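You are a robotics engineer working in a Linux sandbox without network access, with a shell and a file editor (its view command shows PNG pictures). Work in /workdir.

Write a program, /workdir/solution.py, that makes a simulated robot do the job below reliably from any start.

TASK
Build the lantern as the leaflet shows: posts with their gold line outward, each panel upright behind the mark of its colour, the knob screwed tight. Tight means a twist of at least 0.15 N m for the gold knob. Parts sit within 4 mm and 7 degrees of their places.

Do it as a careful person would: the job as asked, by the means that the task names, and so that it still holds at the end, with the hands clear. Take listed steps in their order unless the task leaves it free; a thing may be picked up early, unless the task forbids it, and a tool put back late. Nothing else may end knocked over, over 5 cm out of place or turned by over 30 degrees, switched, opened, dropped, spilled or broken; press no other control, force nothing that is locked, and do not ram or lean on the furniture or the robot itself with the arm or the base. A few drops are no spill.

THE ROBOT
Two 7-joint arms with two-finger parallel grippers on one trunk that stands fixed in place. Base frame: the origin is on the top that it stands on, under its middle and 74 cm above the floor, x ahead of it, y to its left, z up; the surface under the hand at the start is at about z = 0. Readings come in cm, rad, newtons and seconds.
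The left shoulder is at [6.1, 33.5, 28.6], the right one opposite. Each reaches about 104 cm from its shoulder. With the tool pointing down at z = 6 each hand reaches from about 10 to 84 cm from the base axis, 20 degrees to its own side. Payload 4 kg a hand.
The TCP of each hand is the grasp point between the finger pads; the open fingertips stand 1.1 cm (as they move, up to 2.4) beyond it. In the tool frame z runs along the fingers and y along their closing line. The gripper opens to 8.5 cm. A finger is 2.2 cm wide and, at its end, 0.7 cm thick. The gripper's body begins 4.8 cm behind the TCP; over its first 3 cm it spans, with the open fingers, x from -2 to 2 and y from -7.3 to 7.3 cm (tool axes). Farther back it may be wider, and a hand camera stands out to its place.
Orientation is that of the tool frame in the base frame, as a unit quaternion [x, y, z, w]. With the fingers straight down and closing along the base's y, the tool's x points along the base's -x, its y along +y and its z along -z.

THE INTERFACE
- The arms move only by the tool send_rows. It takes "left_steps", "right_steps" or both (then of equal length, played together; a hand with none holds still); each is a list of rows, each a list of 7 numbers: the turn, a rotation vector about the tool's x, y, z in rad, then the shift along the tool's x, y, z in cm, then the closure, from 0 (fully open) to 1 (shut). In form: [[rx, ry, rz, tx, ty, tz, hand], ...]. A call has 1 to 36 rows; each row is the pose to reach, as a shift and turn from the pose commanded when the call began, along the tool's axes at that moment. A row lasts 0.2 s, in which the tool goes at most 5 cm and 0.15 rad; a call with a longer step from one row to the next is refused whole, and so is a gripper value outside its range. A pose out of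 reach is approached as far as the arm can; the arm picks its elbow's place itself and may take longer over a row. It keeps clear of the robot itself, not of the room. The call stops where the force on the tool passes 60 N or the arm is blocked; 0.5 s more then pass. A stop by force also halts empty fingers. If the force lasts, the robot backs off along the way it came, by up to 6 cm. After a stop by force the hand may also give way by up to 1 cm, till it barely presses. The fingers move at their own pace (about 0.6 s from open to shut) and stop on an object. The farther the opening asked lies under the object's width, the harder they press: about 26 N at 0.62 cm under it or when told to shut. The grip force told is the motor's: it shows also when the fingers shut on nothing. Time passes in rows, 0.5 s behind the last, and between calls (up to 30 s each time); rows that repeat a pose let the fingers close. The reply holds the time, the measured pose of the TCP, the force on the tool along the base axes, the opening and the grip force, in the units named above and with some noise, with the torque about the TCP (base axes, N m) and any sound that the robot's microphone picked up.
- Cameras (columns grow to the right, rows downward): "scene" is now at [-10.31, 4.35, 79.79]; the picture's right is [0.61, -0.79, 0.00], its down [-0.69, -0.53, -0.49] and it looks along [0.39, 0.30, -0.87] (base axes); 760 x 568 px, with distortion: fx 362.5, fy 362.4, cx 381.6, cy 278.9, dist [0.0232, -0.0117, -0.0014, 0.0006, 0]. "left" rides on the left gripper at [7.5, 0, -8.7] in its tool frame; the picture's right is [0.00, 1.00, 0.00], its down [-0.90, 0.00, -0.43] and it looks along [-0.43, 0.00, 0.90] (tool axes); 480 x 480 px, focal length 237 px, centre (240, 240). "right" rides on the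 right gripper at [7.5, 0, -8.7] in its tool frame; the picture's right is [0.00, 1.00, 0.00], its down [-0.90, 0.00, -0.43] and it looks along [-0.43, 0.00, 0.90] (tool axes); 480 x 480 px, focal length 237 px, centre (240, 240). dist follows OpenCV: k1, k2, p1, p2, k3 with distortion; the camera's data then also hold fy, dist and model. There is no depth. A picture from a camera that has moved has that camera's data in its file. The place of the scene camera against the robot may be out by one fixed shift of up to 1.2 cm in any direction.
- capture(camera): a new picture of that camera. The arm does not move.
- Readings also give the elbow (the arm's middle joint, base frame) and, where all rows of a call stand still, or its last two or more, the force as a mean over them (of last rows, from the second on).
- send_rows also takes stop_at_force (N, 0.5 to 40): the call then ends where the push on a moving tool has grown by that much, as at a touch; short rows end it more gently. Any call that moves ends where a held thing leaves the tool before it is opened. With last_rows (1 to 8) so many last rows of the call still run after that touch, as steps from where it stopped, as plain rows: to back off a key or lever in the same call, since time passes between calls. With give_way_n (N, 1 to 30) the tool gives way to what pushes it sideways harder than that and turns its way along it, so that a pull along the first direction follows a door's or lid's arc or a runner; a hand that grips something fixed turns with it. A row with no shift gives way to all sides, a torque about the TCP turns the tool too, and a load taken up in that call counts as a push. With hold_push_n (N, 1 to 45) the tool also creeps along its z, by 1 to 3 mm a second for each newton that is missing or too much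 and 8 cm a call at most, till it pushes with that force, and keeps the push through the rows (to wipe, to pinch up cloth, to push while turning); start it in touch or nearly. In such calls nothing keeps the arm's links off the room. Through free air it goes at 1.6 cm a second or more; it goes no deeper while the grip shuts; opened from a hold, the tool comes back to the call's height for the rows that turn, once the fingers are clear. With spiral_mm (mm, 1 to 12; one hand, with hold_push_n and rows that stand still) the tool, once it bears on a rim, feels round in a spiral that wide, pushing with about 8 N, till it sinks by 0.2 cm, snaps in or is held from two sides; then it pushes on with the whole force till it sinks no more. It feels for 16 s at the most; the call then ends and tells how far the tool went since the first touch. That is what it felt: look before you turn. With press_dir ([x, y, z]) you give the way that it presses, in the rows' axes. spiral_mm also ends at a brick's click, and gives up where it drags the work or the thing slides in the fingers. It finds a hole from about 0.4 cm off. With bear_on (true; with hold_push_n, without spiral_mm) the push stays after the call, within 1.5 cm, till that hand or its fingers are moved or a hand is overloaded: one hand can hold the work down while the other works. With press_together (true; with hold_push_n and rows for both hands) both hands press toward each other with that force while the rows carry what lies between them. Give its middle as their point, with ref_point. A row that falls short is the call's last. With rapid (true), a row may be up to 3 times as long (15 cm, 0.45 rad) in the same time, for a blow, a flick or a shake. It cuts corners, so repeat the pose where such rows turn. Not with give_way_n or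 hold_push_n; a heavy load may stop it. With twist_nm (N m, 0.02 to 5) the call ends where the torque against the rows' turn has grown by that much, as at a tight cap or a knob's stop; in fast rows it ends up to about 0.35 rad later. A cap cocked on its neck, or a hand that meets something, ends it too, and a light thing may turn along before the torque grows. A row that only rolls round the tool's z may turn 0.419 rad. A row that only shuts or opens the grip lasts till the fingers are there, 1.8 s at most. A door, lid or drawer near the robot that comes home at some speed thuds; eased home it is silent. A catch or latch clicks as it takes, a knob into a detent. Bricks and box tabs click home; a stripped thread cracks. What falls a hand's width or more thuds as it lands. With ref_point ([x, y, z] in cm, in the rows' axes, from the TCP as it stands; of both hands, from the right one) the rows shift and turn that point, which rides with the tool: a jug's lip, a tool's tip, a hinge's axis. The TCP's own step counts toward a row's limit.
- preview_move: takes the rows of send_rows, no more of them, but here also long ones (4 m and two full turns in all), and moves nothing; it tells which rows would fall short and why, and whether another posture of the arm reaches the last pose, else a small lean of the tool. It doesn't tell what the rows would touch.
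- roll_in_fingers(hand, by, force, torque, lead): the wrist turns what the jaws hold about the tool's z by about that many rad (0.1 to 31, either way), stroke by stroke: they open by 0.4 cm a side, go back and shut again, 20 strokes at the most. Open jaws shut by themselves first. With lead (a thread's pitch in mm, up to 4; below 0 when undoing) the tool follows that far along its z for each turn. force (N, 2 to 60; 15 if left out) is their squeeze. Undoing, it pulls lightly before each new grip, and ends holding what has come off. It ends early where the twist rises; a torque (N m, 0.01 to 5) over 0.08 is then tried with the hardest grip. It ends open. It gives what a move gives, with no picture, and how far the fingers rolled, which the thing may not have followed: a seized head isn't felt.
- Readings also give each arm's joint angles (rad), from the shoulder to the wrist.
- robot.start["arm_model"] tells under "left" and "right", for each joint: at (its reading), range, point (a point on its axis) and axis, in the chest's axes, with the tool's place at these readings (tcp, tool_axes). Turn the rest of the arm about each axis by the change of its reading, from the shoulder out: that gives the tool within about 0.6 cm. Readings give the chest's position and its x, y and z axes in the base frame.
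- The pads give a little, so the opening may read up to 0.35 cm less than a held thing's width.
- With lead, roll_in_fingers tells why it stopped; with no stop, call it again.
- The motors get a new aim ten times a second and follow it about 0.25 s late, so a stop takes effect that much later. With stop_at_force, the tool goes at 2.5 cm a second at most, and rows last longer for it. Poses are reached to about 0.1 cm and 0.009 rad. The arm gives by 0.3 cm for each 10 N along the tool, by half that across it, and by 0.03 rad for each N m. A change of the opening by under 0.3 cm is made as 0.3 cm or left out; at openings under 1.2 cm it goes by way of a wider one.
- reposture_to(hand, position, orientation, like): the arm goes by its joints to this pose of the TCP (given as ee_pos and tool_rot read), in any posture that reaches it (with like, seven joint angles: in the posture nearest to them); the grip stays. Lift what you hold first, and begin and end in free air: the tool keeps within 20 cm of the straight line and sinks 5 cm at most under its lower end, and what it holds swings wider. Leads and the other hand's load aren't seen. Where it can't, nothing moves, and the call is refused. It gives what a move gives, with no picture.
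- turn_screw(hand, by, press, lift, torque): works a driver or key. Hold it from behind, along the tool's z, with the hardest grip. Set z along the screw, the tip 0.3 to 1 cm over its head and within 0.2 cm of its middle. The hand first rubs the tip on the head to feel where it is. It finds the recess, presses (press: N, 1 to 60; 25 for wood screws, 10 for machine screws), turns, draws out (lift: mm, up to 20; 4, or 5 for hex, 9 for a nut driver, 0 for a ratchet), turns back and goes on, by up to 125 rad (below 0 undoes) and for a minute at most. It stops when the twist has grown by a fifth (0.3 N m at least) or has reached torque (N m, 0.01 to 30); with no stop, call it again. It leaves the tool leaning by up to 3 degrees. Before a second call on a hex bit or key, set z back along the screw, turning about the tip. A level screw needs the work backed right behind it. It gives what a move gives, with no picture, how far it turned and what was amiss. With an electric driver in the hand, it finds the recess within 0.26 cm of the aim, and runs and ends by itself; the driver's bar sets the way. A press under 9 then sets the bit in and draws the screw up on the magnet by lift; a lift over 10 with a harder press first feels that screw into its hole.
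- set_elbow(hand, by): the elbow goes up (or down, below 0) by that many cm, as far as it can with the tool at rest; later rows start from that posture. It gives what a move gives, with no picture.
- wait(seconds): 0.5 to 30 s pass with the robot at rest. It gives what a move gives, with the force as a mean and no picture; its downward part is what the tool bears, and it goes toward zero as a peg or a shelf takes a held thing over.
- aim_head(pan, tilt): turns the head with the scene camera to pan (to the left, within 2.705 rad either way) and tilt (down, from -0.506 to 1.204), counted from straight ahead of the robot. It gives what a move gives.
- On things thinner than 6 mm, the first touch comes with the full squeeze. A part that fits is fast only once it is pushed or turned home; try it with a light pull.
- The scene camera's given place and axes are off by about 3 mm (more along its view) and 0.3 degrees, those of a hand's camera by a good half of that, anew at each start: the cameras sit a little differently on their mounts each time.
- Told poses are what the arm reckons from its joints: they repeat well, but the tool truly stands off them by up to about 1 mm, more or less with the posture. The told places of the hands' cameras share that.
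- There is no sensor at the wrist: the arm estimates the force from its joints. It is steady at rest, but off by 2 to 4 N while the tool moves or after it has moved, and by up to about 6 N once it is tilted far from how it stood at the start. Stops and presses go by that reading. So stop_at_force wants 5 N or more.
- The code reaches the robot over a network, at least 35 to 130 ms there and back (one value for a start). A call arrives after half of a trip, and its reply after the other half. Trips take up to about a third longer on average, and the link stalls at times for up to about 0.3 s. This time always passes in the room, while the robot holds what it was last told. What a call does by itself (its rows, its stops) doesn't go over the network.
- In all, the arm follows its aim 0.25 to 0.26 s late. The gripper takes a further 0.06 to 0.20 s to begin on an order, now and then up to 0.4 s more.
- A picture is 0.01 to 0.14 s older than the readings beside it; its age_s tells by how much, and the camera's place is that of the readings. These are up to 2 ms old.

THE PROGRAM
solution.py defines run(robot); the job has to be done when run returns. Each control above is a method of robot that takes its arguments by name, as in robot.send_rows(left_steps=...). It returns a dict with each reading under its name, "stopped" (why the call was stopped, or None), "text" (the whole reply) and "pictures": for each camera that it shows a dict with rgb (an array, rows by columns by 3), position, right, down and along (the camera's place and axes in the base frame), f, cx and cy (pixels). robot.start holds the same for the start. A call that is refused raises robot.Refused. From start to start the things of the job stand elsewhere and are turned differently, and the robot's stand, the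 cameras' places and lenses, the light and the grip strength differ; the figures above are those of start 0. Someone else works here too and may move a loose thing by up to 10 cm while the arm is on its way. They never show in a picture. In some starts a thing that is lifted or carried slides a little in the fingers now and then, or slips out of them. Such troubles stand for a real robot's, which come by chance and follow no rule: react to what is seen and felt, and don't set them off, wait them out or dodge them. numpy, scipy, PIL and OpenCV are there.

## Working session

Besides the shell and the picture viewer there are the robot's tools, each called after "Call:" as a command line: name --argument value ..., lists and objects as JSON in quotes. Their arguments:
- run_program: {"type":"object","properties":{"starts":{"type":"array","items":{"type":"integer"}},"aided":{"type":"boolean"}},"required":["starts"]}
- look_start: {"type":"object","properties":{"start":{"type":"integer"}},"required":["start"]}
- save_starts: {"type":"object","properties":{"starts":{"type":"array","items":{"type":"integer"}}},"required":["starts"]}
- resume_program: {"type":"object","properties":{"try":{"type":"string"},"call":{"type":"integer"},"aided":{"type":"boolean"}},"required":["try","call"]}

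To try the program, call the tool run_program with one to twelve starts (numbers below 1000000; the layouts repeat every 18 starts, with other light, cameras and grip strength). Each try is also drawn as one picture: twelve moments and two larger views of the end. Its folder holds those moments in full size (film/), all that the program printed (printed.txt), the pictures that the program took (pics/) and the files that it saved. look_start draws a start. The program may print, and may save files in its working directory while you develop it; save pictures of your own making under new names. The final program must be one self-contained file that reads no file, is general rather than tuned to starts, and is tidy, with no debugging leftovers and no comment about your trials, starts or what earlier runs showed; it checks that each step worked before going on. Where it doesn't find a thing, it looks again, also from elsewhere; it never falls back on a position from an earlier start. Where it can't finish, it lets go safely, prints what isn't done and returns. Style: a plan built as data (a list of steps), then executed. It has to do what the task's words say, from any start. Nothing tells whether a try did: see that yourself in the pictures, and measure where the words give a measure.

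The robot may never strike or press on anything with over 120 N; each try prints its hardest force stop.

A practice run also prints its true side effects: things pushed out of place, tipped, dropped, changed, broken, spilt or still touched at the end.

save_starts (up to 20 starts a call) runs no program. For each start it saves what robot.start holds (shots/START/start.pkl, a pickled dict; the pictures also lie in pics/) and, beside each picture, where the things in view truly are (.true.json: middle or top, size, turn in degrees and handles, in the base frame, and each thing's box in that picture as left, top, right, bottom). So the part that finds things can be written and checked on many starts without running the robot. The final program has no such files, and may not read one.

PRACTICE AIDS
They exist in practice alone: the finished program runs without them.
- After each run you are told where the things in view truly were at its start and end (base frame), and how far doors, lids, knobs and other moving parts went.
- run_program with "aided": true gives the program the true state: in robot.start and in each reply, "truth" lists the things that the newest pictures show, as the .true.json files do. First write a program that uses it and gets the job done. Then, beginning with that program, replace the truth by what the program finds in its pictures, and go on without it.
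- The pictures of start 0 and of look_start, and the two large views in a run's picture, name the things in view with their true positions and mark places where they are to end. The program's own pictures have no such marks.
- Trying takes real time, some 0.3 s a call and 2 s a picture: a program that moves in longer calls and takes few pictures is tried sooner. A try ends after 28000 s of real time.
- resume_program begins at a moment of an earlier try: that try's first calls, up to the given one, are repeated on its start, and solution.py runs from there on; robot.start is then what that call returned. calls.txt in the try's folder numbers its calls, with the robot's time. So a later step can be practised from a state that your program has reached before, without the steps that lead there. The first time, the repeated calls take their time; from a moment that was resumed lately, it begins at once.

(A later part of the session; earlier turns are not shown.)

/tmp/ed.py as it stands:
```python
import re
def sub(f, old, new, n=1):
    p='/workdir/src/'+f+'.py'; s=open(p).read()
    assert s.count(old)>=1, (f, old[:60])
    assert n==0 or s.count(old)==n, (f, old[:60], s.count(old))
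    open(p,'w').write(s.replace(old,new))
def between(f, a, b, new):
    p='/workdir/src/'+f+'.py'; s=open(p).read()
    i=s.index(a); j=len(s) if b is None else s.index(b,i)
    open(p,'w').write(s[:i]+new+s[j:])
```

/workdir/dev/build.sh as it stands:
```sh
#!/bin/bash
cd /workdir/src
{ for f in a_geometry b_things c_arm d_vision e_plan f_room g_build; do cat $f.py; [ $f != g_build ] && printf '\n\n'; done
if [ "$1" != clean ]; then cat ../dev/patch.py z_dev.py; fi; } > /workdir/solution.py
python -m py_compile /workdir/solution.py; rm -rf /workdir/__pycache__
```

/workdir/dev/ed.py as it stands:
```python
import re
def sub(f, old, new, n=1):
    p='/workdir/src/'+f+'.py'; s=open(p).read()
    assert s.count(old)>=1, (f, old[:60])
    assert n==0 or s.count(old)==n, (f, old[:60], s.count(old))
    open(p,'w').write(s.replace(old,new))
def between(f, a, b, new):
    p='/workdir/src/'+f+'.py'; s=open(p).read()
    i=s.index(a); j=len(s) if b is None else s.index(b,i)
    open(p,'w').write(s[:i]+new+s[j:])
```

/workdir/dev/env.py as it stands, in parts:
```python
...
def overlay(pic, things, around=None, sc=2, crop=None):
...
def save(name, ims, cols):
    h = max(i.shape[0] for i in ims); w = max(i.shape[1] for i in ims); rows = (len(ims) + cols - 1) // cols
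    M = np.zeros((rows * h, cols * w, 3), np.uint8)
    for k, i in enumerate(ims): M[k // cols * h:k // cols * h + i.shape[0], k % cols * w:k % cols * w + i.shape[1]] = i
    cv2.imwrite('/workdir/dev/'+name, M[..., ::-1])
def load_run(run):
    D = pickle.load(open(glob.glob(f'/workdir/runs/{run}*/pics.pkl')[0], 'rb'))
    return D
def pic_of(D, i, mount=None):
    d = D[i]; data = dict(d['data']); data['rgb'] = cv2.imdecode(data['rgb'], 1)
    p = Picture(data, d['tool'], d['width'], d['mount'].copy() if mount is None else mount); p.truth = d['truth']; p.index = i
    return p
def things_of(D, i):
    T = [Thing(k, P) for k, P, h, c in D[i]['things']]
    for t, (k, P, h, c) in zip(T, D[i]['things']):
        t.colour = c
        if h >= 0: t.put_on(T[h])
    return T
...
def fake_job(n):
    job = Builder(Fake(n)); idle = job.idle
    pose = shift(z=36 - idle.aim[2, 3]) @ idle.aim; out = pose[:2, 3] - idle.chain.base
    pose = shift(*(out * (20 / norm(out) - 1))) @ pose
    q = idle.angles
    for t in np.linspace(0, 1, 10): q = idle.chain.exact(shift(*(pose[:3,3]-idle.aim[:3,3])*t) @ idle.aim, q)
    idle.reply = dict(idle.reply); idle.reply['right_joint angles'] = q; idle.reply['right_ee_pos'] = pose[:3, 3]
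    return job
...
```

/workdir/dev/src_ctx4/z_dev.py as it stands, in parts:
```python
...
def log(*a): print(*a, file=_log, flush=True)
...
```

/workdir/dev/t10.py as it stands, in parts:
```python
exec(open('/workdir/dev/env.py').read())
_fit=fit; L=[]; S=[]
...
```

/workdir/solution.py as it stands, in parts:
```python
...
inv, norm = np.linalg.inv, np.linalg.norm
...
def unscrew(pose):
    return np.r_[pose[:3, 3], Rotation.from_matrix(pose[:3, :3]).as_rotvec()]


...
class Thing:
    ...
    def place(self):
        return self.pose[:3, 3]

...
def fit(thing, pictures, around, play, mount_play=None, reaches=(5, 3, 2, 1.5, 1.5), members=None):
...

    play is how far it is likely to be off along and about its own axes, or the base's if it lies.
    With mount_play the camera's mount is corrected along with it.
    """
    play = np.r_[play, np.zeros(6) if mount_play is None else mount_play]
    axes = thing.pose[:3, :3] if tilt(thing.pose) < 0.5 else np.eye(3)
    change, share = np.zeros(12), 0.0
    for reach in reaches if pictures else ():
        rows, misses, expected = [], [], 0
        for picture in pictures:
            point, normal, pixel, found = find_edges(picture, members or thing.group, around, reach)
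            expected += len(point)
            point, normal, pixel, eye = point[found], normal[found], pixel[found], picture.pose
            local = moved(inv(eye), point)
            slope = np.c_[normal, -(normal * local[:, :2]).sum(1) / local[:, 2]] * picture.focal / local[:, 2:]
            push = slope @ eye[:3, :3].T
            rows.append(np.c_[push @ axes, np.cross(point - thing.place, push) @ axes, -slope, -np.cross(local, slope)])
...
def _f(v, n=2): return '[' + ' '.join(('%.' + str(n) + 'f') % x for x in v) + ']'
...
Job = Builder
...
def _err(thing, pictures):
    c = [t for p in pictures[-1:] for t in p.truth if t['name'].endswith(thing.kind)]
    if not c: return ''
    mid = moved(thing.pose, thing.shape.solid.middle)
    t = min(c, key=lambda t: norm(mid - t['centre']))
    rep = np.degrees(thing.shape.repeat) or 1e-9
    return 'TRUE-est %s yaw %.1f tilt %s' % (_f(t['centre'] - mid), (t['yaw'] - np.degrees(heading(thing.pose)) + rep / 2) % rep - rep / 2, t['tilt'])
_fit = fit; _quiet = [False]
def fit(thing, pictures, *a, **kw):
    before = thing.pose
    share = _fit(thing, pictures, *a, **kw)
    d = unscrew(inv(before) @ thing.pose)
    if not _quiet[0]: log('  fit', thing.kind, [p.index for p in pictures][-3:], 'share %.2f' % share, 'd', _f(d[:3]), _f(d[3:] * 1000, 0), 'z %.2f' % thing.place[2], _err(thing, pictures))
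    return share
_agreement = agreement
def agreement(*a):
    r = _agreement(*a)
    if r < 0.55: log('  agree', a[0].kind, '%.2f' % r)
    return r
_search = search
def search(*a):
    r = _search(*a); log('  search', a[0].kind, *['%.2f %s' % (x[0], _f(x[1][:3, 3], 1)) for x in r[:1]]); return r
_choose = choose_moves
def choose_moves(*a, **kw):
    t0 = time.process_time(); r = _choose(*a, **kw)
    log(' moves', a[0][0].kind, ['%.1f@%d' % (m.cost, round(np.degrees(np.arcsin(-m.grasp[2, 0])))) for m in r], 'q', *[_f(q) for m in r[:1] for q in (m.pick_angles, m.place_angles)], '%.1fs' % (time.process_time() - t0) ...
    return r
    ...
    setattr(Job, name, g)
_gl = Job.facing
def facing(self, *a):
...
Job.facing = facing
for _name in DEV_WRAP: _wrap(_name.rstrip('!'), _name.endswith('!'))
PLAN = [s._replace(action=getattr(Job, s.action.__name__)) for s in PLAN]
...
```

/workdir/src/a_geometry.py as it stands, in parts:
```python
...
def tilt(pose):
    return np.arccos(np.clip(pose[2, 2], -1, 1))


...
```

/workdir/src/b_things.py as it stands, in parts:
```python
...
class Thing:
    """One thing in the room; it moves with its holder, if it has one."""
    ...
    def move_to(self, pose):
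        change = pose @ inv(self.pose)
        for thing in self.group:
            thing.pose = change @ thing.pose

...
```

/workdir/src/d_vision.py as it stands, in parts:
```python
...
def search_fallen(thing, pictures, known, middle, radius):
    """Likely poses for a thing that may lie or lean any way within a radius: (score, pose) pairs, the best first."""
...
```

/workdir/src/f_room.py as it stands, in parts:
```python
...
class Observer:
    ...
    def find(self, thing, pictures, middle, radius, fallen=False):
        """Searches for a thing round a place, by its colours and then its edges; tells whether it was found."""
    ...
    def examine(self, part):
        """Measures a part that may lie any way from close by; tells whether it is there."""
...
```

```bash
cd /workdir; cat > dev/t16.py <<'EOF'
exec(open('/workdir/dev/env.py').read())
ims=[]
for run in ('021_start16','020_start12','021_start1'):
    D=load_run(run); L=open(glob.glob(f'/workdir/runs/{run}/log.txt')[0]).read().split('\n')
    k=[i for i,l in enumerate(L) if 'is lost' in l][0]; c=[int(l.split('#')[1].split()[0]) for l in L[:k] if l.startswith('FIND_LOST')][-1]
    idx=[i for i,d in enumerate(D) if d['call']>c][:3]; job=fake_job(0); job.things=things_of(D,idx[0]); P=[pic_of(D,i) for i in idx]
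    part=Thing('post',np.eye(4)); last=D[idx[0]]['tool'][:3,3]
    t0=time.time(); r=search_fallen(part,P,job.things,last,22); print(run,idx,'%.1fs'%(time.time()-t0),[round(s,2) for s,_ in r[:30:5]])
    part.move_to(r[0][1]); print('  colour',part.middle,np.degrees(tilt(part.pose)))
    ok=job.find(part,P,last,22,True); print('  find',ok,part.middle,np.degrees(tilt(part.pose)),'%.1fs'%(time.time()-t0))
    job.views_round=lambda *a:P; ok=job.examine(part); print('  exam',ok,part.middle,np.degrees(tilt(part.pose)),'%.1fs'%(time.time()-t0))
    print('  truth',[(t['centre'],t['tilt']) for t in P[0].truth if t['name'].endswith('post') and t['tilt']>3])
    ims+=[overlay(p,[part],job.things+[part],sc=3,crop=(part.middle,65)) for p in P]
save('o.png',ims,3)
EOF
python dev/t16.py
```

```text
021_start16 [65, 66, 67] 0.7s [np.float32(0.4), np.float32(0.39), np.float32(0.39), np.float32(0.39), np.float32(0.38), np.float32(0.37)]
  colour [54.886 54.805  1.065] 91.18561654928136
  find True [54.368 55.05   1.102] 91.62462353794602 1.6s
  exam True [54.569 55.059  0.777] 91.08793755242799 3.4s
  truth [([54.7, 55.1, 0.7], 91)]
020_start12 [43, 44, 45] 0.7s [np.float32(0.39), np.float32(0.39), np.float32(0.38), np.float32(0.38), np.float32(0.38), np.float32(0.37)]
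  colour [46.494 58.262  1.048] 94.55943015172102
  find True [46.622 58.313  0.732] 89.67358091667482 1.6s
  exam True [46.614 58.378  0.878] 89.99999999999505 3.3s
  truth [([46.7, 58.3, 0.9], 90)]
021_start1 [33, 34, 35] 0.6s [np.float32(0.01), np.float32(0.01), np.float32(0.0), np.float32(0.0), np.float32(0.0), np.float32(0.0)]
  colour [47.232 71.771  4.875] 122.21547323372148
  find False [47.232 71.771  4.875] 122.21547323372148 1.3s
  exam True [46.791 71.775  5.02 ] 57.39410172966643 2.4s
  truth []
```

View /workdir/dev/o.png

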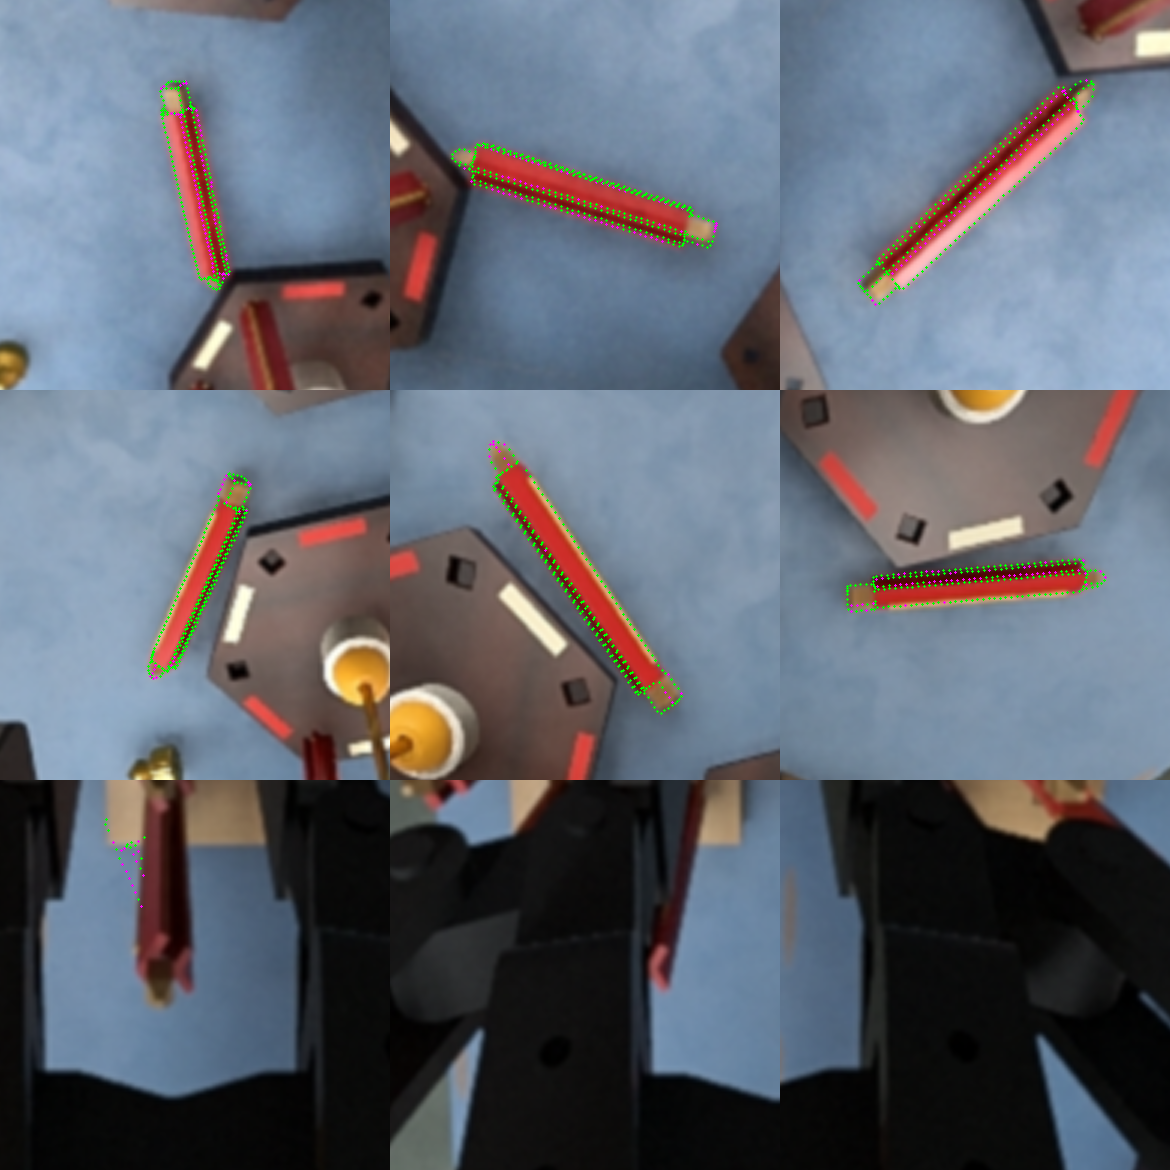

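```bash
cd /workdir; cat > /tmp/e4.py <<'EOF'
exec(open('/workdir/dev/ed.py').read())
sub('d_vision','rows, misses, expected = [], [], 0','rows, misses, expected = [], [], 8')
between('z_dev','_fit = fit;','_agreement =','''_fit = fit; _quiet = [False]
def fit(thing, pictures, *a, **kw):
    before = thing.pose
    share = _fit(thing, pictures, *a, **kw); _last[:] = [pictures]
    d = unscrew(inv(before) @ thing.pose)
    if not _quiet[0]: log('  fit', thing.kind, [p.index for p in pictures][-2:], 's%.2f' % share, 'd', _f(d[:3]), _f(d[3:] * 1000, 0), 'z %.2f' % thing.place[2], _err(thing, pictures))
    return share
_best = best_fit; _last = []
def best_fit(thing, starts, merit):
    before = thing.pose; M = []; _quiet[0] = True
    try: r = _best(thing, starts, lambda: M.append(merit()) or M[-1])
    finally: _quiet[0] = False
    d = unscrew(inv(before) @ thing.pose)
    log('  best', thing.kind, [p.index for p in _last[0]][-2:], _f(sorted(M)[::-1][:3]), 'd', _f(d[:3]), _f(d[3:] * 1000, 0), 'z %.2f' % thing.place[2], _err(thing, _last[0]))
    return r
_fallen = search_fallen
def search_fallen(*a):
    r = _fallen(*a); log('  fallen', a[0].kind, *['%.2f %s %.0f' % (x[0], _f(x[1][:3, 3], 1), np.degrees(tilt(x[1]))) for x in r[:1]]); return r
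''')
sub('z_dev',"if r < 0.55: log('  agree', a[0].kind,","if r < 0.3: log('  agree', a[0][0].kind,")
between('z_dev','_gl = Job.facing','for _name in','')
sub('z_dev',"return 'TRUE-est %s yaw %.1f tilt %s' % (","return 'T %s yaw %.1f tilt %s/%.0f' % (")
sub('z_dev',"- rep / 2, t['tilt'])","- rep / 2, t['tilt'], np.degrees(tilt(thing.pose)))")
sub('z_dev',"    log(' moves',","    if r: log(' moves',")
EOF
python /tmp/e4.py; cat > dev/patch.py <<'EOF'

DEV_WRAP = ['survey', 'read_foot', 'read_posts', 'read_panels', 'set_aside', 'assemble', 'lower', 'check_seated', 'screw_knob', 'turn_home!', 'recover', 'find_lost', 'examine', 'put_back', 'give_up']
EOF
dev/build.sh; python - <<'EOF'
import ast,sys
src=open('/workdir/solution.py').read()
import os; os.chdir('/tmp'); exec(src); print('ok')
EOF
python -m pyflakes solution.py 2>&1 | head
```

```text
ok
python3.13: No module named pyflakes
```

Call:
run_program --starts '[18,21,23,25,29,35]' --aided true

```text
start 18: the program ran to its end; ended at 828 s after 485 calls; force stops 0; side effects: none; picture: runs/022_start18/film.png
truly, at the start (base frame, cm): lantern foot middle [24.7, 40.3, 9.9], turned 29.0 degrees; lantern lamp middle [7.3, 44.2, 2.4], turned -159.0 degrees; lantern post middle [2.8, 71.4, 7.6], turned 165.0 degrees; red lantern panel middle [2.8, 19.5, 6.0], turned -82.0 degrees; lantern post middle [1.4, 66.1, 7.6], turned 165.0 degrees; cream lantern panel middle [3.9, 11.2, 6.0], turned -82.0 degrees; lantern post middle [0.0, 60.8, 7.6], turned 165.0 degrees; red lantern panel middle [6.8, 20.0, 6.0], turned -82.0 degrees; lantern post middle [7.7, 70.2, 7.6], turned 165.0 degrees; cream lantern panel middle [7.9, 11.7, 6.0], turned -82.0 degrees; lantern post middle [6.3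, 64.8, 7.6], turned 165.0 degrees; red lantern panel middle [10.7, 20.6, 6.0], turned -82.0 degrees; lantern post middle [4.9, 59.5, 7.6], turned 165.0 degrees; cream lantern panel middle [11.9, 12.2, 6.0], turned -82.0 degrees; lantern crown middle [25.6, 69.9, 1.4], turned 143.0 degrees; lantern roof middle [28.6, 12.2, 2.3], turned 1.0 degrees
truly, at the end (base frame, cm): lantern foot middle [30.1, 47.0, 9.9], turned 30.0 degrees; lantern lamp middle [30.0, 47.0, 4.4], turned -129.0 degrees; lantern post middle [30.0, 40.0, 7.4], turned -90.0 degrees; red lantern panel middle [2.8, 19.5, 6.0], turned -82.0 degrees; lantern post middle [36.2, 50.5, 7.4], turned 30.0 degrees; cream lantern panel middle [3.9, 11.2, 6.0], turned -82.0 degrees; lantern post middle [23.9, 43.5, 7.4], turned -150.0 degrees; red lantern panel middle [6.8, 20.0, 6.0], turned -82.0 degrees; lantern post middle [36.1, 43.4, 7.4], turned -30.0 degrees; cream lantern panel middle [7.9, 11.7, 6.0], turned -82.0 degrees; lantern post middle [30.2, 54.1, 7.4], turned 89.0 degrees; red lantern panel middle [33.1, 41.6, 7.4], turned -151.0 degrees; cream lantern panel middle [11.9, 12.2, 6.0], turned -82.0 degrees; lantern crown middle [25.6, 69.9, 1.4], turned 143.0 degrees; lantern roof middle [28.6, 12.2, 2.3], turned 1.0 degrees; gold knob middle [5.3, 50.3, 1.7], turned -93.0 degrees
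slide in red panel 2: there is no clear way for the arm
slide in red panel 2: there is no clear way for the arm
slide in red panel 2: there is no clear way for the arm
slide in red panel 2: there is no clear way for the arm
slide in red panel 2: there is no clear way for the arm
slide in red panel 2: there is no clear way for the arm
Not done: slide in red panel 2; slide in red panel 3; slide in cream panel 1; slide in cream panel 2; slide in cream panel 3; put on the crown; put on the roof; screw the knob tight; take the hand clear

start 21: the program ran to its end; ended at 493 s after 237 calls; force stops 0; side effects: none; picture: runs/022_start21/film.png
truly, at the start (base frame, cm): lantern foot middle [52.1, 47.7, 9.9], turned 53.0 degrees; lantern lamp middle [58.9, 62.2, 2.4], turned 121.0 degrees; lantern post middle [57.7, 83.1, 7.6], turned 132.0 degrees; red lantern panel middle [25.3, 55.3, 6.0], turned -130.0 degrees; lantern post middle [53.6, 79.4, 7.6], turned 132.0 degrees; cream lantern panel middle [19.9, 48.9, 6.0], turned -130.0 degrees; lantern post middle [49.6, 75.7, 7.6], turned 132.0 degrees; red lantern panel middle [28.4, 52.8, 6.0], turned -130.0 degrees; lantern post middle [61.1, 79.4, 7.6], turned 132.0 degrees; cream lantern panel middle [23.0, 46.3, 6.0], turned -130.0 degrees; lantern post middle [57.0, 75.7, 7.6], turned 132.0 degrees; red lantern panel middle [31.4, 50.2, 6.0], turned -130.0 degrees; lantern post middle [52.9, 72.0, 7.6], turned 132.0 degrees; cream lantern panel middle [26.0, 43.8, 6.0], turned -130.0 degrees; lantern crown middle [71.6, 71.4, 1.4], turned -126.0 degrees; lantern roof middle [29.4, 28.9, 2.3], turned -133.0 degrees
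truly, at the end (base frame, cm): lantern foot middle [52.1, 47.7, 9.9], turned 53.0 degrees; lantern lamp middle [52.1, 47.7, 4.4], turned 93.0 degrees; lantern post middle [57.7, 83.1, 7.6], turned 132.0 degrees; red lantern panel middle [25.3, 55.3, 6.0], turned -130.0 degrees; lantern post middle [53.6, 79.4, 7.6], turned 132.0 degrees; cream lantern panel middle [19.9, 48.9, 6.0], turned -130.0 degrees; lantern post middle [51.4, 75.7, 7.7], turned 130.0 degrees; red lantern panel middle [28.4, 52.8, 6.0], turned -130.0 degrees; lantern post middle [61.1, 79.4, 7.6], turned 132.0 degrees; cream lantern panel middle [23.0, 46.3, 6.0], turned -130.0 degrees; lantern post middle [57.0, 75.7, 7.6], turned 132.0 degrees; red lantern panel middle [31.4, 50.2, 6.0], turned -130.0 degrees; lantern post middle [54.8, 71.9, 7.7], turned 130.0 degrees; cream lantern panel middle [26.0, 43.8, 6.0], turned -130.0 degrees; lantern crown middle [71.6, 71.4, 1.4], turned -126.0 degrees; lantern roof middle [29.4, 28.9, 2.3], turned -133.0 degrees
set post 1: the part slipped out of the fingers
set post 1: the part slipped out of the fingers
set post 1: the fingers did not close on the post as expected
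set post 1: the hand met something on its way
set post 1: the fingers did not close on the post as expected
set post 1: the fingers did not close on the post as expected
Not done: set post 1; set post 2; set post 3; set post 4; set post 5; set post 6; slide in red panel 1; slide in red panel 2; slide in red panel 3; slide in cream panel 1; slide in cream panel 2; slide in cream panel 3; put on the crown; put on the roof; screw the knob tight; take the hand clear

start 23: the program ran to its end; ended at 1334 s after 614 calls; force stops 0; side effects: none; picture: runs/022_start23/film.png
truly, at the start (base frame, cm): lantern foot middle [62.1, 51.7, 9.9], turned -39.0 degrees; lantern lamp middle [49.8, 62.7, 2.4], turned -144.0 degrees; lantern post middle [61.1, 84.0, 7.6], turned 134.0 degrees; red lantern panel middle [30.9, 53.3, 6.0], turned -158.0 degrees; lantern post middle [57.1, 80.2, 7.6], turned 134.0 degrees; cream lantern panel middle [23.1, 50.3, 6.0], turned -158.0 degrees; lantern post middle [53.1, 76.4, 7.6], turned 134.0 degrees; red lantern panel middle [32.4, 49.6, 6.0], turned -158.0 degrees; cream lantern panel middle [24.6, 46.5, 6.0], turned -158.0 degrees; red lantern panel middle [33.8, 45.9, 6.0], turned -158.0 degrees; lantern post middle [56.6, 72.8, 7.6], turned 134.0 degrees; cream lantern panel middle [26.0, 42.8, 6.0], turned -158.0 degrees; lantern crown middle [73.6, 71.4, 1.4], turned -127.0 degrees; lantern roof middle [40.9, 31.2, 2.3], turned 47.0 degrees; gold knob middle [45.0, 56.7, 1.3], turned 6.0 degrees; lantern carton middle [50.8, 2.3, 6.0], turned -132.0 degrees
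truly, at the end (base frame, cm): lantern foot middle [62.2, 51.8, 9.9], turned -40.0 degrees; lantern post middle [56.8, 56.4, 7.4], turned 140.0 degrees; cream lantern panel middle [56.0, 52.8, 7.4], turned -100.0 degrees; lantern post middle [60.9, 44.8, 7.4], turned -100.0 degrees; red lantern panel middle [58.2, 47.0, 7.4], turned 140.0 degrees; lantern post middle [55.5, 49.4, 7.4], turned -160.0 degrees; cream lantern panel middle [64.3, 46.0, 7.4], turned 20.0 degrees; lantern crown middle [62.2, 51.8, 14.4], turned 80.0 degrees; lantern roof middle [62.2, 51.8, 16.8], turned 20.0 degrees; gold knob middle [62.2, 51.8, 20.7], turned -166.0 degrees; lantern leaflet middle [79.5, 36.0, 13.3], turned -132.0 degrees; post holder middle [58.7, 78.5, 1.1], turned -136.0 degrees
The lantern is built.

start 25: the program ran to its end; ended at 1552 s after 676 calls; force stops 0; side effects: none; picture: runs/022_start25/film.png
truly, at the start (base frame, cm): lantern foot middle [55.2, 49.8, 9.9], turned 70.0 degrees; lantern lamp middle [67.4, 87.1, 2.4], turned 173.0 degrees; lantern post middle [61.3, 82.3, 7.6], turned 136.0 degrees; red lantern panel middle [27.2, 57.8, 6.0], turned -136.0 degrees; lantern post middle [57.5, 78.4, 7.6], turned 136.0 degrees; cream lantern panel middle [21.2, 52.0, 6.0], turned -136.0 degrees; lantern post middle [53.7, 74.5, 7.6], turned 136.0 degrees; red lantern panel middle [30.0, 55.0, 6.0], turned -136.0 degrees; lantern post middle [64.9, 78.8, 7.6], turned 136.0 degrees; cream lantern panel middle [24.0, 49.1, 6.0], turned -136.0 degrees; lantern post middle [61.1, 74.9, 7.6], turned 136.0 degrees; red lantern panel middle [32.8, 52.1, 6.0], turned -136.0 degrees; lantern post middle [57.2, 71.0, 7.6], turned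 136.0 degrees; cream lantern panel middle [26.8, 46.2, 6.0], turned -136.0 degrees; lantern crown middle [74.1, 67.4, 1.4], turned -126.0 degrees; lantern roof middle [34.1, 28.4, 2.3], turned -53.0 degrees
truly, at the end (base frame, cm): lantern foot middle [55.2, 49.8, 9.9], turned 70.0 degrees; lantern post middle [57.6, 56.4, 7.4], turned 70.0 degrees; red lantern panel middle [61.0, 47.7, 7.4], turned 71.0 degrees; lantern post middle [48.2, 48.6, 7.4], turned -170.0 degrees; cream lantern panel middle [49.3, 51.9, 7.4], turned -109.0 degrees; lantern post middle [59.7, 44.4, 7.4], turned -50.0 degrees; red lantern panel middle [50.3, 45.8, 7.4], turned -50.0 degrees; lantern post middle [62.1, 51.0, 7.4], turned 10.0 degrees; cream lantern panel middle [23.9, 49.1, 6.0], turned -136.0 degrees; lantern post middle [52.7, 43.2, 7.4], turned -110.0 degrees; red lantern panel middle [34.3, 40.7, 0.6], turned -52.0 degrees; lantern post middle [50.6, 55.2, 7.4], turned 130.0 degrees; cream lantern panel middle [56.2, 43.6, 7.4], turned 10.0 degrees; lantern crown middle [74.1, 67.4, 1.4], turned -126.0 degrees; lantern roof middle [34.1, 28.3, 2.3], turned -53.0 degrees; gold knob middle [44.8, 65.8, 1.7], turned -103.0 degrees
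put the lamp over the rod: no grip takes the lamp off its place
slide in cream panel 1: the panel does not sit in its place
slide in cream panel 2: no grip takes the panel off its place
slide in cream panel 2: the panel is lost
slide in cream panel 2: the panel is lost
slide in cream panel 2: the panel is lost
slide in cream panel 2: the panel is lost
slide in cream panel 2: the panel is lost
Not done: slide in cream panel 2; slide in cream panel 3; put on the crown; put on the roof; screw the knob tight; take the hand clear

start 29: the program ran to its end; ended at 956 s after 383 calls; force stops 0; side effects: lantern post on the floor; picture: runs/022_start29/film.png
truly, at the start (base frame, cm): lantern foot middle [57.6, 51.2, 9.9], turned 34.0 degrees; lantern lamp middle [30.0, 65.9, 2.4], turned -173.0 degrees; lantern post middle [50.6, 78.7, 7.6], turned 133.0 degrees; red lantern panel middle [24.2, 49.6, 6.0], turned -133.0 degrees; lantern post middle [46.6, 74.9, 7.6], turned 133.0 degrees; cream lantern panel middle [18.4, 43.5, 6.0], turned -133.0 degrees; lantern post middle [42.6, 71.1, 7.6], turned 133.0 degrees; red lantern panel middle [27.1, 46.9, 6.0], turned -133.0 degrees; lantern post middle [54.0, 75.1, 7.6], turned 133.0 degrees; cream lantern panel middle [21.3, 40.8, 6.0], turned -133.0 degrees; lantern post middle [50.0, 71.3, 7.6], turned 133.0 degrees; red lantern panel middle [30.0, 44.2, 6.0], turned -133.0 degrees; lantern post middle [46.0, 67.5, 7.6], turned 133.0 degrees; cream lantern panel middle [24.2, 38.0, 6.0], turned -133.0 degrees; lantern crown middle [74.8, 73.5, 1.4], turned 99.0 degrees; lantern roof middle [38.6, 33.2, 2.3], turned -141.0 degrees
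truly, at the end (base frame, cm): lantern foot middle [57.6, 51.2, 9.9], turned 34.0 degrees; lantern lamp middle [57.6, 51.3, 4.4], turned -20.0 degrees; lantern post middle [50.7, 78.7, 7.6], turned 133.0 degrees; red lantern panel middle [24.2, 49.6, 6.0], turned -133.0 degrees; lantern post middle [51.3, 54.3, 7.4], turned 154.0 degrees; cream lantern panel middle [18.4, 43.5, 6.0], turned -133.0 degrees; lantern post middle [35.0, 57.1, -73.3], turned 86.0 degrees; red lantern panel middle [27.1, 46.9, 6.0], turned -133.0 degrees; lantern post middle [63.5, 55.1, 7.4], turned 34.0 degrees; cream lantern panel middle [21.3, 40.8, 6.0], turned -133.0 degrees; lantern post middle [57.2, 58.3, 7.4], turned 94.0 degrees; red lantern panel middle [30.0, 44.2, 6.0], turned -133.0 degrees; lantern post middle [46.1, 67.5, 7.6], turned 133.0 degrees; cream lantern panel middle [24.2, 38.0, 6.0], turned -133.0 degrees; lantern crown middle [74.8, 73.5, 1.4], turned 99.0 degrees; lantern roof middle [38.6, 33.2, 2.3], turned -141.0 degrees
set post 4: the part slipped out of the fingers
set post 4: the fingers did not close on the post as expected
set post 4: the post is not where it was
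set post 4: the post is lost
set post 4: the post is lost
set post 4: the post is lost
Not done: set post 4; set post 5; set post 6; slide in red panel 1; slide in red panel 2; slide in red panel 3; slide in cream panel 1; slide in cream panel 2; slide in cream panel 3; put on the crown; put on the roof; screw the knob tight; take the hand clear

start 35: the program ran to its end; ended at 1250 s after 659 calls; force stops 0; side effects: none; picture: runs/022_start35/film.png
truly, at the start (base frame, cm): lantern foot middle [56.3, 49.3, 9.9], turned 161.0 degrees; lantern lamp middle [36.3, 51.9, 2.4], turned 138.0 degrees; lantern post middle [50.5, 78.4, 7.6], turned 142.0 degrees; red lantern panel middle [19.9, 50.7, 6.0], turned -129.0 degrees; lantern post middle [47.1, 74.0, 7.6], turned 142.0 degrees; lantern post middle [43.7, 69.7, 7.6], turned 142.0 degrees; red lantern panel middle [23.0, 48.2, 6.0], turned -129.0 degrees; lantern post middle [54.5, 75.3, 7.6], turned 142.0 degrees; cream lantern panel middle [17.8, 41.6, 6.0], turned -129.0 degrees; lantern post middle [51.1, 71.0, 7.6], turned 142.0 degrees; red lantern panel middle [26.2, 45.7, 6.0], turned -129.0 degrees; lantern post middle [47.7, 66.6, 7.6], turned 142.0 degrees; cream lantern panel middle [20.9, 39.1, 6.0], turned -129.0 degrees; lantern crown middle [72.9, 66.6, 1.4], turned 33.0 degrees; lantern roof middle [34.0, 29.1, 2.3], turned 148.0 degrees; gold knob middle [41.8, 57.2, 1.3], turned -33.0 degrees
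truly, at the end (base frame, cm): lantern foot middle [56.3, 49.3, 9.9], turned 161.0 degrees; lantern lamp middle [56.4, 49.3, 4.4], turned 101.0 degrees; lantern post middle [63.0, 47.0, 7.4], turned -19.0 degrees; red lantern panel middle [50.3, 48.0, 7.4], turned -79.0 degrees; lantern post middle [49.7, 51.6, 7.4], turned 160.0 degrees; cream lantern panel middle [14.6, 44.2, 6.0], turned -129.0 degrees; lantern post middle [51.0, 44.6, 7.4], turned -139.0 degrees; red lantern panel middle [58.4, 55.1, 7.4], turned 161.0 degrees; lantern post middle [61.7, 53.9, 7.4], turned 41.0 degrees; cream lantern panel middle [41.9, 53.7, 1.8], turned 106.0 degrees; lantern post middle [55.0, 56.2, 7.4], turned 101.0 degrees; red lantern panel middle [60.5, 44.6, 7.4], turned 41.0 degrees; lantern post middle [57.7, 42.3, 7.4], turned -79.0 degrees; cream lantern panel middle [54.3, 43.4, 7.4], turned 161.0 degrees; lantern crown middle [72.9, 66.6, 1.4], turned 33.0 degrees; lantern roof middle [34.0, 29.1, 2.3], turned 148.0 degrees
slide in cream panel 2: the panel does not sit in its place
slide in cream panel 2: the panel is lost
slide in cream panel 2: the panel is lost
slide in cream panel 2: the panel is lost
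slide in cream panel 2: the panel is lost
slide in cream panel 2: the panel is lost
Not done: slide in cream panel 2; slide in cream panel 3; put on the crown; put on the roof; screw the knob tight; take the hand clear
```

```bash
cd /workdir; echo 35; grep -n "" runs/022_start35/log.txt | sed -n '/ASSEMBLE.*panel/,/FIND_LOST/p' | cut -c1-170 | tail -32; echo 25;  grep -n "" runs/022_start25/log.txt | sed -n '/ASSEMBLE.*panel/,/FIND_LOST/p' | cut -c1-170 | grep -v "fit foot\|rack" | tail -34
```

```text
35
239:  fit panel [129, 130] s0.48 d [0.03 0.01 0.00] [-42 0 -0] z 0.60 T [-0.05 0.03 0.00] yaw 0.0 tilt 3/2
240:  fit foot [131, 132] s0.63 d [0.14 -0.15 0.00] [0 0 8] z 0.00 T [-0.24 0.03 0.05] yaw -0.3 tilt 0/0
241:LOWER #480
242:  best panel [133] [0.78 0.76 0.56] d [-0.11 0.44 -0.03] [4 7 -5] z 15.97 T [-0.19 0.11 -0.06] yaw 0.6 tilt 3/1
243:   #483 send t852 [51.61 54.75 23.73] e [0.03 0.01 3.44] F [-1 2 0] w 6.16 TOUCH
244:  best panel [134] [0.74 0.58 0.42] d [-0.01 -0.01 -0.01] [-10 -0 1] z 13.63 T [-0.22 0.15 -0.03] yaw 1.0 tilt 3/1
245:   #487 send t856 [51.59 54.87 23.75] e [-0.02 0.07 4.81] F [-2 3 1] w 6.16 TOUCH
246:  best panel [135] [0.73 0.59 0.39] d [0.06 0.04 -0.01] [1 -3 2] z 13.60 T [-0.19 0.21 -0.00] yaw 0.3 tilt 3/1
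247:   #491 send t861 [51.53 54.94 23.73] e [0.01 -0.00 4.79] F [-1 1 -1] w 6.16 TOUCH
248:  best panel [136] [0.76 0.57 0.40] d [-0.00 -0.06 0.05] [-3 1 0] z 13.70 T [-0.26 0.18 -0.10] yaw 0.3 tilt 3/0
249:   #495 send t865 [51.43 54.76 23.74] e [-0.01 -0.06 4.72] F [-1 2 1] w 6.16 TOUCH
250:  best panel [137] [0.74 0.60 0.42] d [-0.05 0.02 -0.03] [-2 3 -1] z 13.66 T [-0.29 0.14 -0.06] yaw 0.4 tilt 3/0
251:   #499 send t870 [51.53 54.73 23.73] e [0.03 -0.01 4.69] F [-1 2 -0] w 6.16 TOUCH
252:  best panel [138] [0.76 0.56 0.38] d [0.03 -0.03 -0.01] [0 -2 2] z 13.65 T [-0.19 0.16 -0.05] yaw -0.1 tilt 3/0
253:   #503 send t874 [51.69 54.80 23.73] e [-0.04 -0.02 4.68] F [1 2 2] w 6.16 TOUCH
254:  best panel [139] [0.74 0.54 0.47] d [-0.01 0.01 -0.01] [1 1 0] z 13.56 T [-0.27 0.16 -0.06] yaw 0.5 tilt 2/0
255:   #507 send t878 [51.73 55.06 23.74] e [0.05 0.10 4.81] F [-1 2 1] w 6.16 TOUCH
256:  best panel [140] [0.73 0.54 0.43] d [0.01 0.01 0.04] [-1 0 0] z 13.62 T [-0.25 0.18 -0.02] yaw -0.1 tilt 3/0
257:CHECK_SEATED #514 panel
258:  fit foot [141, 142] s0.59 d [0.12 -0.17 0.00] [0 0 1] z 0.00 T [-0.24 0.06 0.05] yaw 0.1 tilt 0/0
259:  fit panel [141, 142] s0.24 d [0.00 0.00 -0.07] [-1 -1 1] z 1.93 T [5.93 1.15 0.07] yaw -60.0 tilt 0/0
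260:  TROUBLE check_seated the panel does not sit in its place
261:  TROUBLE assemble the panel does not sit in its place
262:RECOVER #518
263:  fit roof [148, 149] s0.77 d [-0.16 0.01 0.00] [0 0 -0] z 0.00 T [0.01 -0.03 0.00] yaw -0.4 tilt 0/0
264:  fit foot [148, 149] s0.58 d [-0.05 0.03 0.00] [0 0 -7] z 0.00 T [-0.18 0.07 0.05] yaw 0.5 tilt 0/0
265:  fit crown [148, 149] s0.70 d [0.10 -0.23 0.00] [0 0 -3] z 0.00 T [-0.21 0.05 0.00] yaw 0.4 tilt 0/0
266:  fit post rack [148, 149] s0.83 d [-0.07 -0.03 0.00] [0 0 -1] z 0.00 
267:  fit panel rack [148, 149] s0.87 d [0.08 0.06 0.00] [0 0 -0] z 0.00 
268:  fit knob [148, 149] s0.61 d [0.00 0.08 0.31] [17 0 -0] z 1.33 T [-0.06 0.09 -0.03] yaw 0.0 tilt 94/90
269:  agree knob 0.27
270:FIND_LOST #534 panel
25
206:  fit panel [117, 118] s0.47 d [0.02 0.01 0.00] [-53 0 -1] z 0.60 T [-0.21 0.09 0.01] yaw 0.3 tilt 5/3
208:LOWER #421
209:  best panel [122] [0.68 0.61 0.41] d [0.03 0.27 -0.28] [-34 -3 2] z 15.70 T [0.00 -0.09 0.31] yaw 0.4 tilt 6/2
210:CHECK_SEATED #427 panel
212:  fit panel [123, 124] s0.53 d [-0.01 0.08 0.40] [42 -6 -1] z 2.40 T [-0.01 -0.29 -0.39] yaw 0.3 tilt 0/2
213:  TROUBLE check_seated the panel does not sit in its place
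214:  TROUBLE assemble the panel does not sit in its place
215:RECOVER #431
216:  fit roof [130, 131] s0.61 d [-0.01 -0.05 0.00] [0 0 7] z 0.00 T [0.05 0.02 0.00] yaw 0.3 tilt 0/0
218:  fit crown [130, 131] s0.72 d [0.01 0.02 0.00] [0 0 -2] z 0.00 T [0.10 0.17 0.00] yaw 0.7 tilt 0/0
221:  fit knob [130, 131] s0.76 d [-0.02 0.03 0.00] [0 -0 1] z 0.00 
222:FIND_LOST #448 panel
249:ASSEMBLE #473 panel
250:SET_ASIDE #473 panel
251: moves panel ['3.8@55'] q [-1.06 1.33 0.00 0.56 -0.59 1.46 1.97] [-0.07 0.80 0.00 1.94 0.72 1.24 0.32] 0.2s
252: moves panel ['4.7@45'] q [-0.59 0.85 0.00 2.16 -0.24 -0.66 0.04] [-0.14 0.68 0.00 2.01 0.69 1.10 0.41] 0.3s
253: moves panel ['5.4@32'] q [-1.46 0.46 0.00 2.28 -0.57 0.87 -0.41] [-0.73 0.41 0.00 2.03 -0.93 0.63 -1.30] 0.7s
255:  fit panel [144, 145] s0.53 d [-0.01 0.01 0.00] [-11 -0 -0] z 0.60 T [-0.09 0.16 0.00] yaw 0.1 tilt 3/1
257:LOWER #489
258:  best panel [148] [0.74 0.63 0.63] d [-0.05 -0.24 0.17] [-63 3 2] z 16.09 T [-0.11 0.03 -0.18] yaw 0.3 tilt 3/4
259:CHECK_SEATED #495 panel
261:  fit panel [149, 150] s0.62 d [-0.03 -0.05 0.05] [-15 -5 16] z 2.05 T [0.10 0.00 -0.05] yaw 0.4 tilt 0/1
262:ASSEMBLE #499 panel
263:SET_ASIDE #499 panel
264: moves panel ['3.3@55'] q [-1.06 1.33 0.00 0.56 -0.59 1.46 1.97] [-0.07 0.80 0.00 1.95 0.73 1.24 0.32] 0.1s
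265: moves panel ['3.9@55'] q [-1.14 0.96 -0.80 2.02 -1.04 -0.72 1.17] [-0.07 0.80 0.00 1.95 0.73 1.24 0.32] 0.2s
266:SET_ASIDE #499 panel
267:  TROUBLE assemble no grip takes the panel off its place
268:RECOVER #499
269:  fit roof [156, 157] s0.61 d [-0.03 0.02 0.00] [0 0 0] z 0.00 T [0.07 0.00 0.00] yaw 0.2 tilt 0/0
271:  fit crown [156, 157] s0.74 d [0.01 -0.02 0.00] [0 0 6] z 0.00 T [0.09 0.19 0.00] yaw 0.3 tilt 0/0
274:  fit knob [156, 157] s0.78 d [-0.01 -0.01 -0.00] [0 -0 0] z 0.00 
275:  fit panel [156, 157] s0.56 d [-0.12 0.01 0.00] [0 0 2] z 11.43 T [0.80 -0.53 -0.06] yaw 0.0 tilt 3/173
276:FIND_LOST #516 panel
```

```bash
cd /workdir; cat > dev/t17.py <<'EOF'
exec(open('/workdir/dev/env.py').read())
ims=[]
for run,i in (('022_start35',134),('022_start25',122),('022_start25',123)):
    D=load_run(run); T=things_of(D,i+(i==122)*0); p=pic_of(D,i)
    if D[i]['load'] is not None:
        part=T[D[i]['load']]; fit(part,[p],[part],IN_HAND,D[i]['tool']); ims.append(overlay(p,[part],sc=2,crop=(part.middle,130)))
    else:
        part=[t for t in T if t.colour=='cream' and t.holder.kind=='foot'][0]; ims.append(overlay(p,[part],T,sc=2,crop=(part.middle,130)))
save('o.png',ims,3)
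EOF
python dev/t17.py
```

```text
(no output)
```

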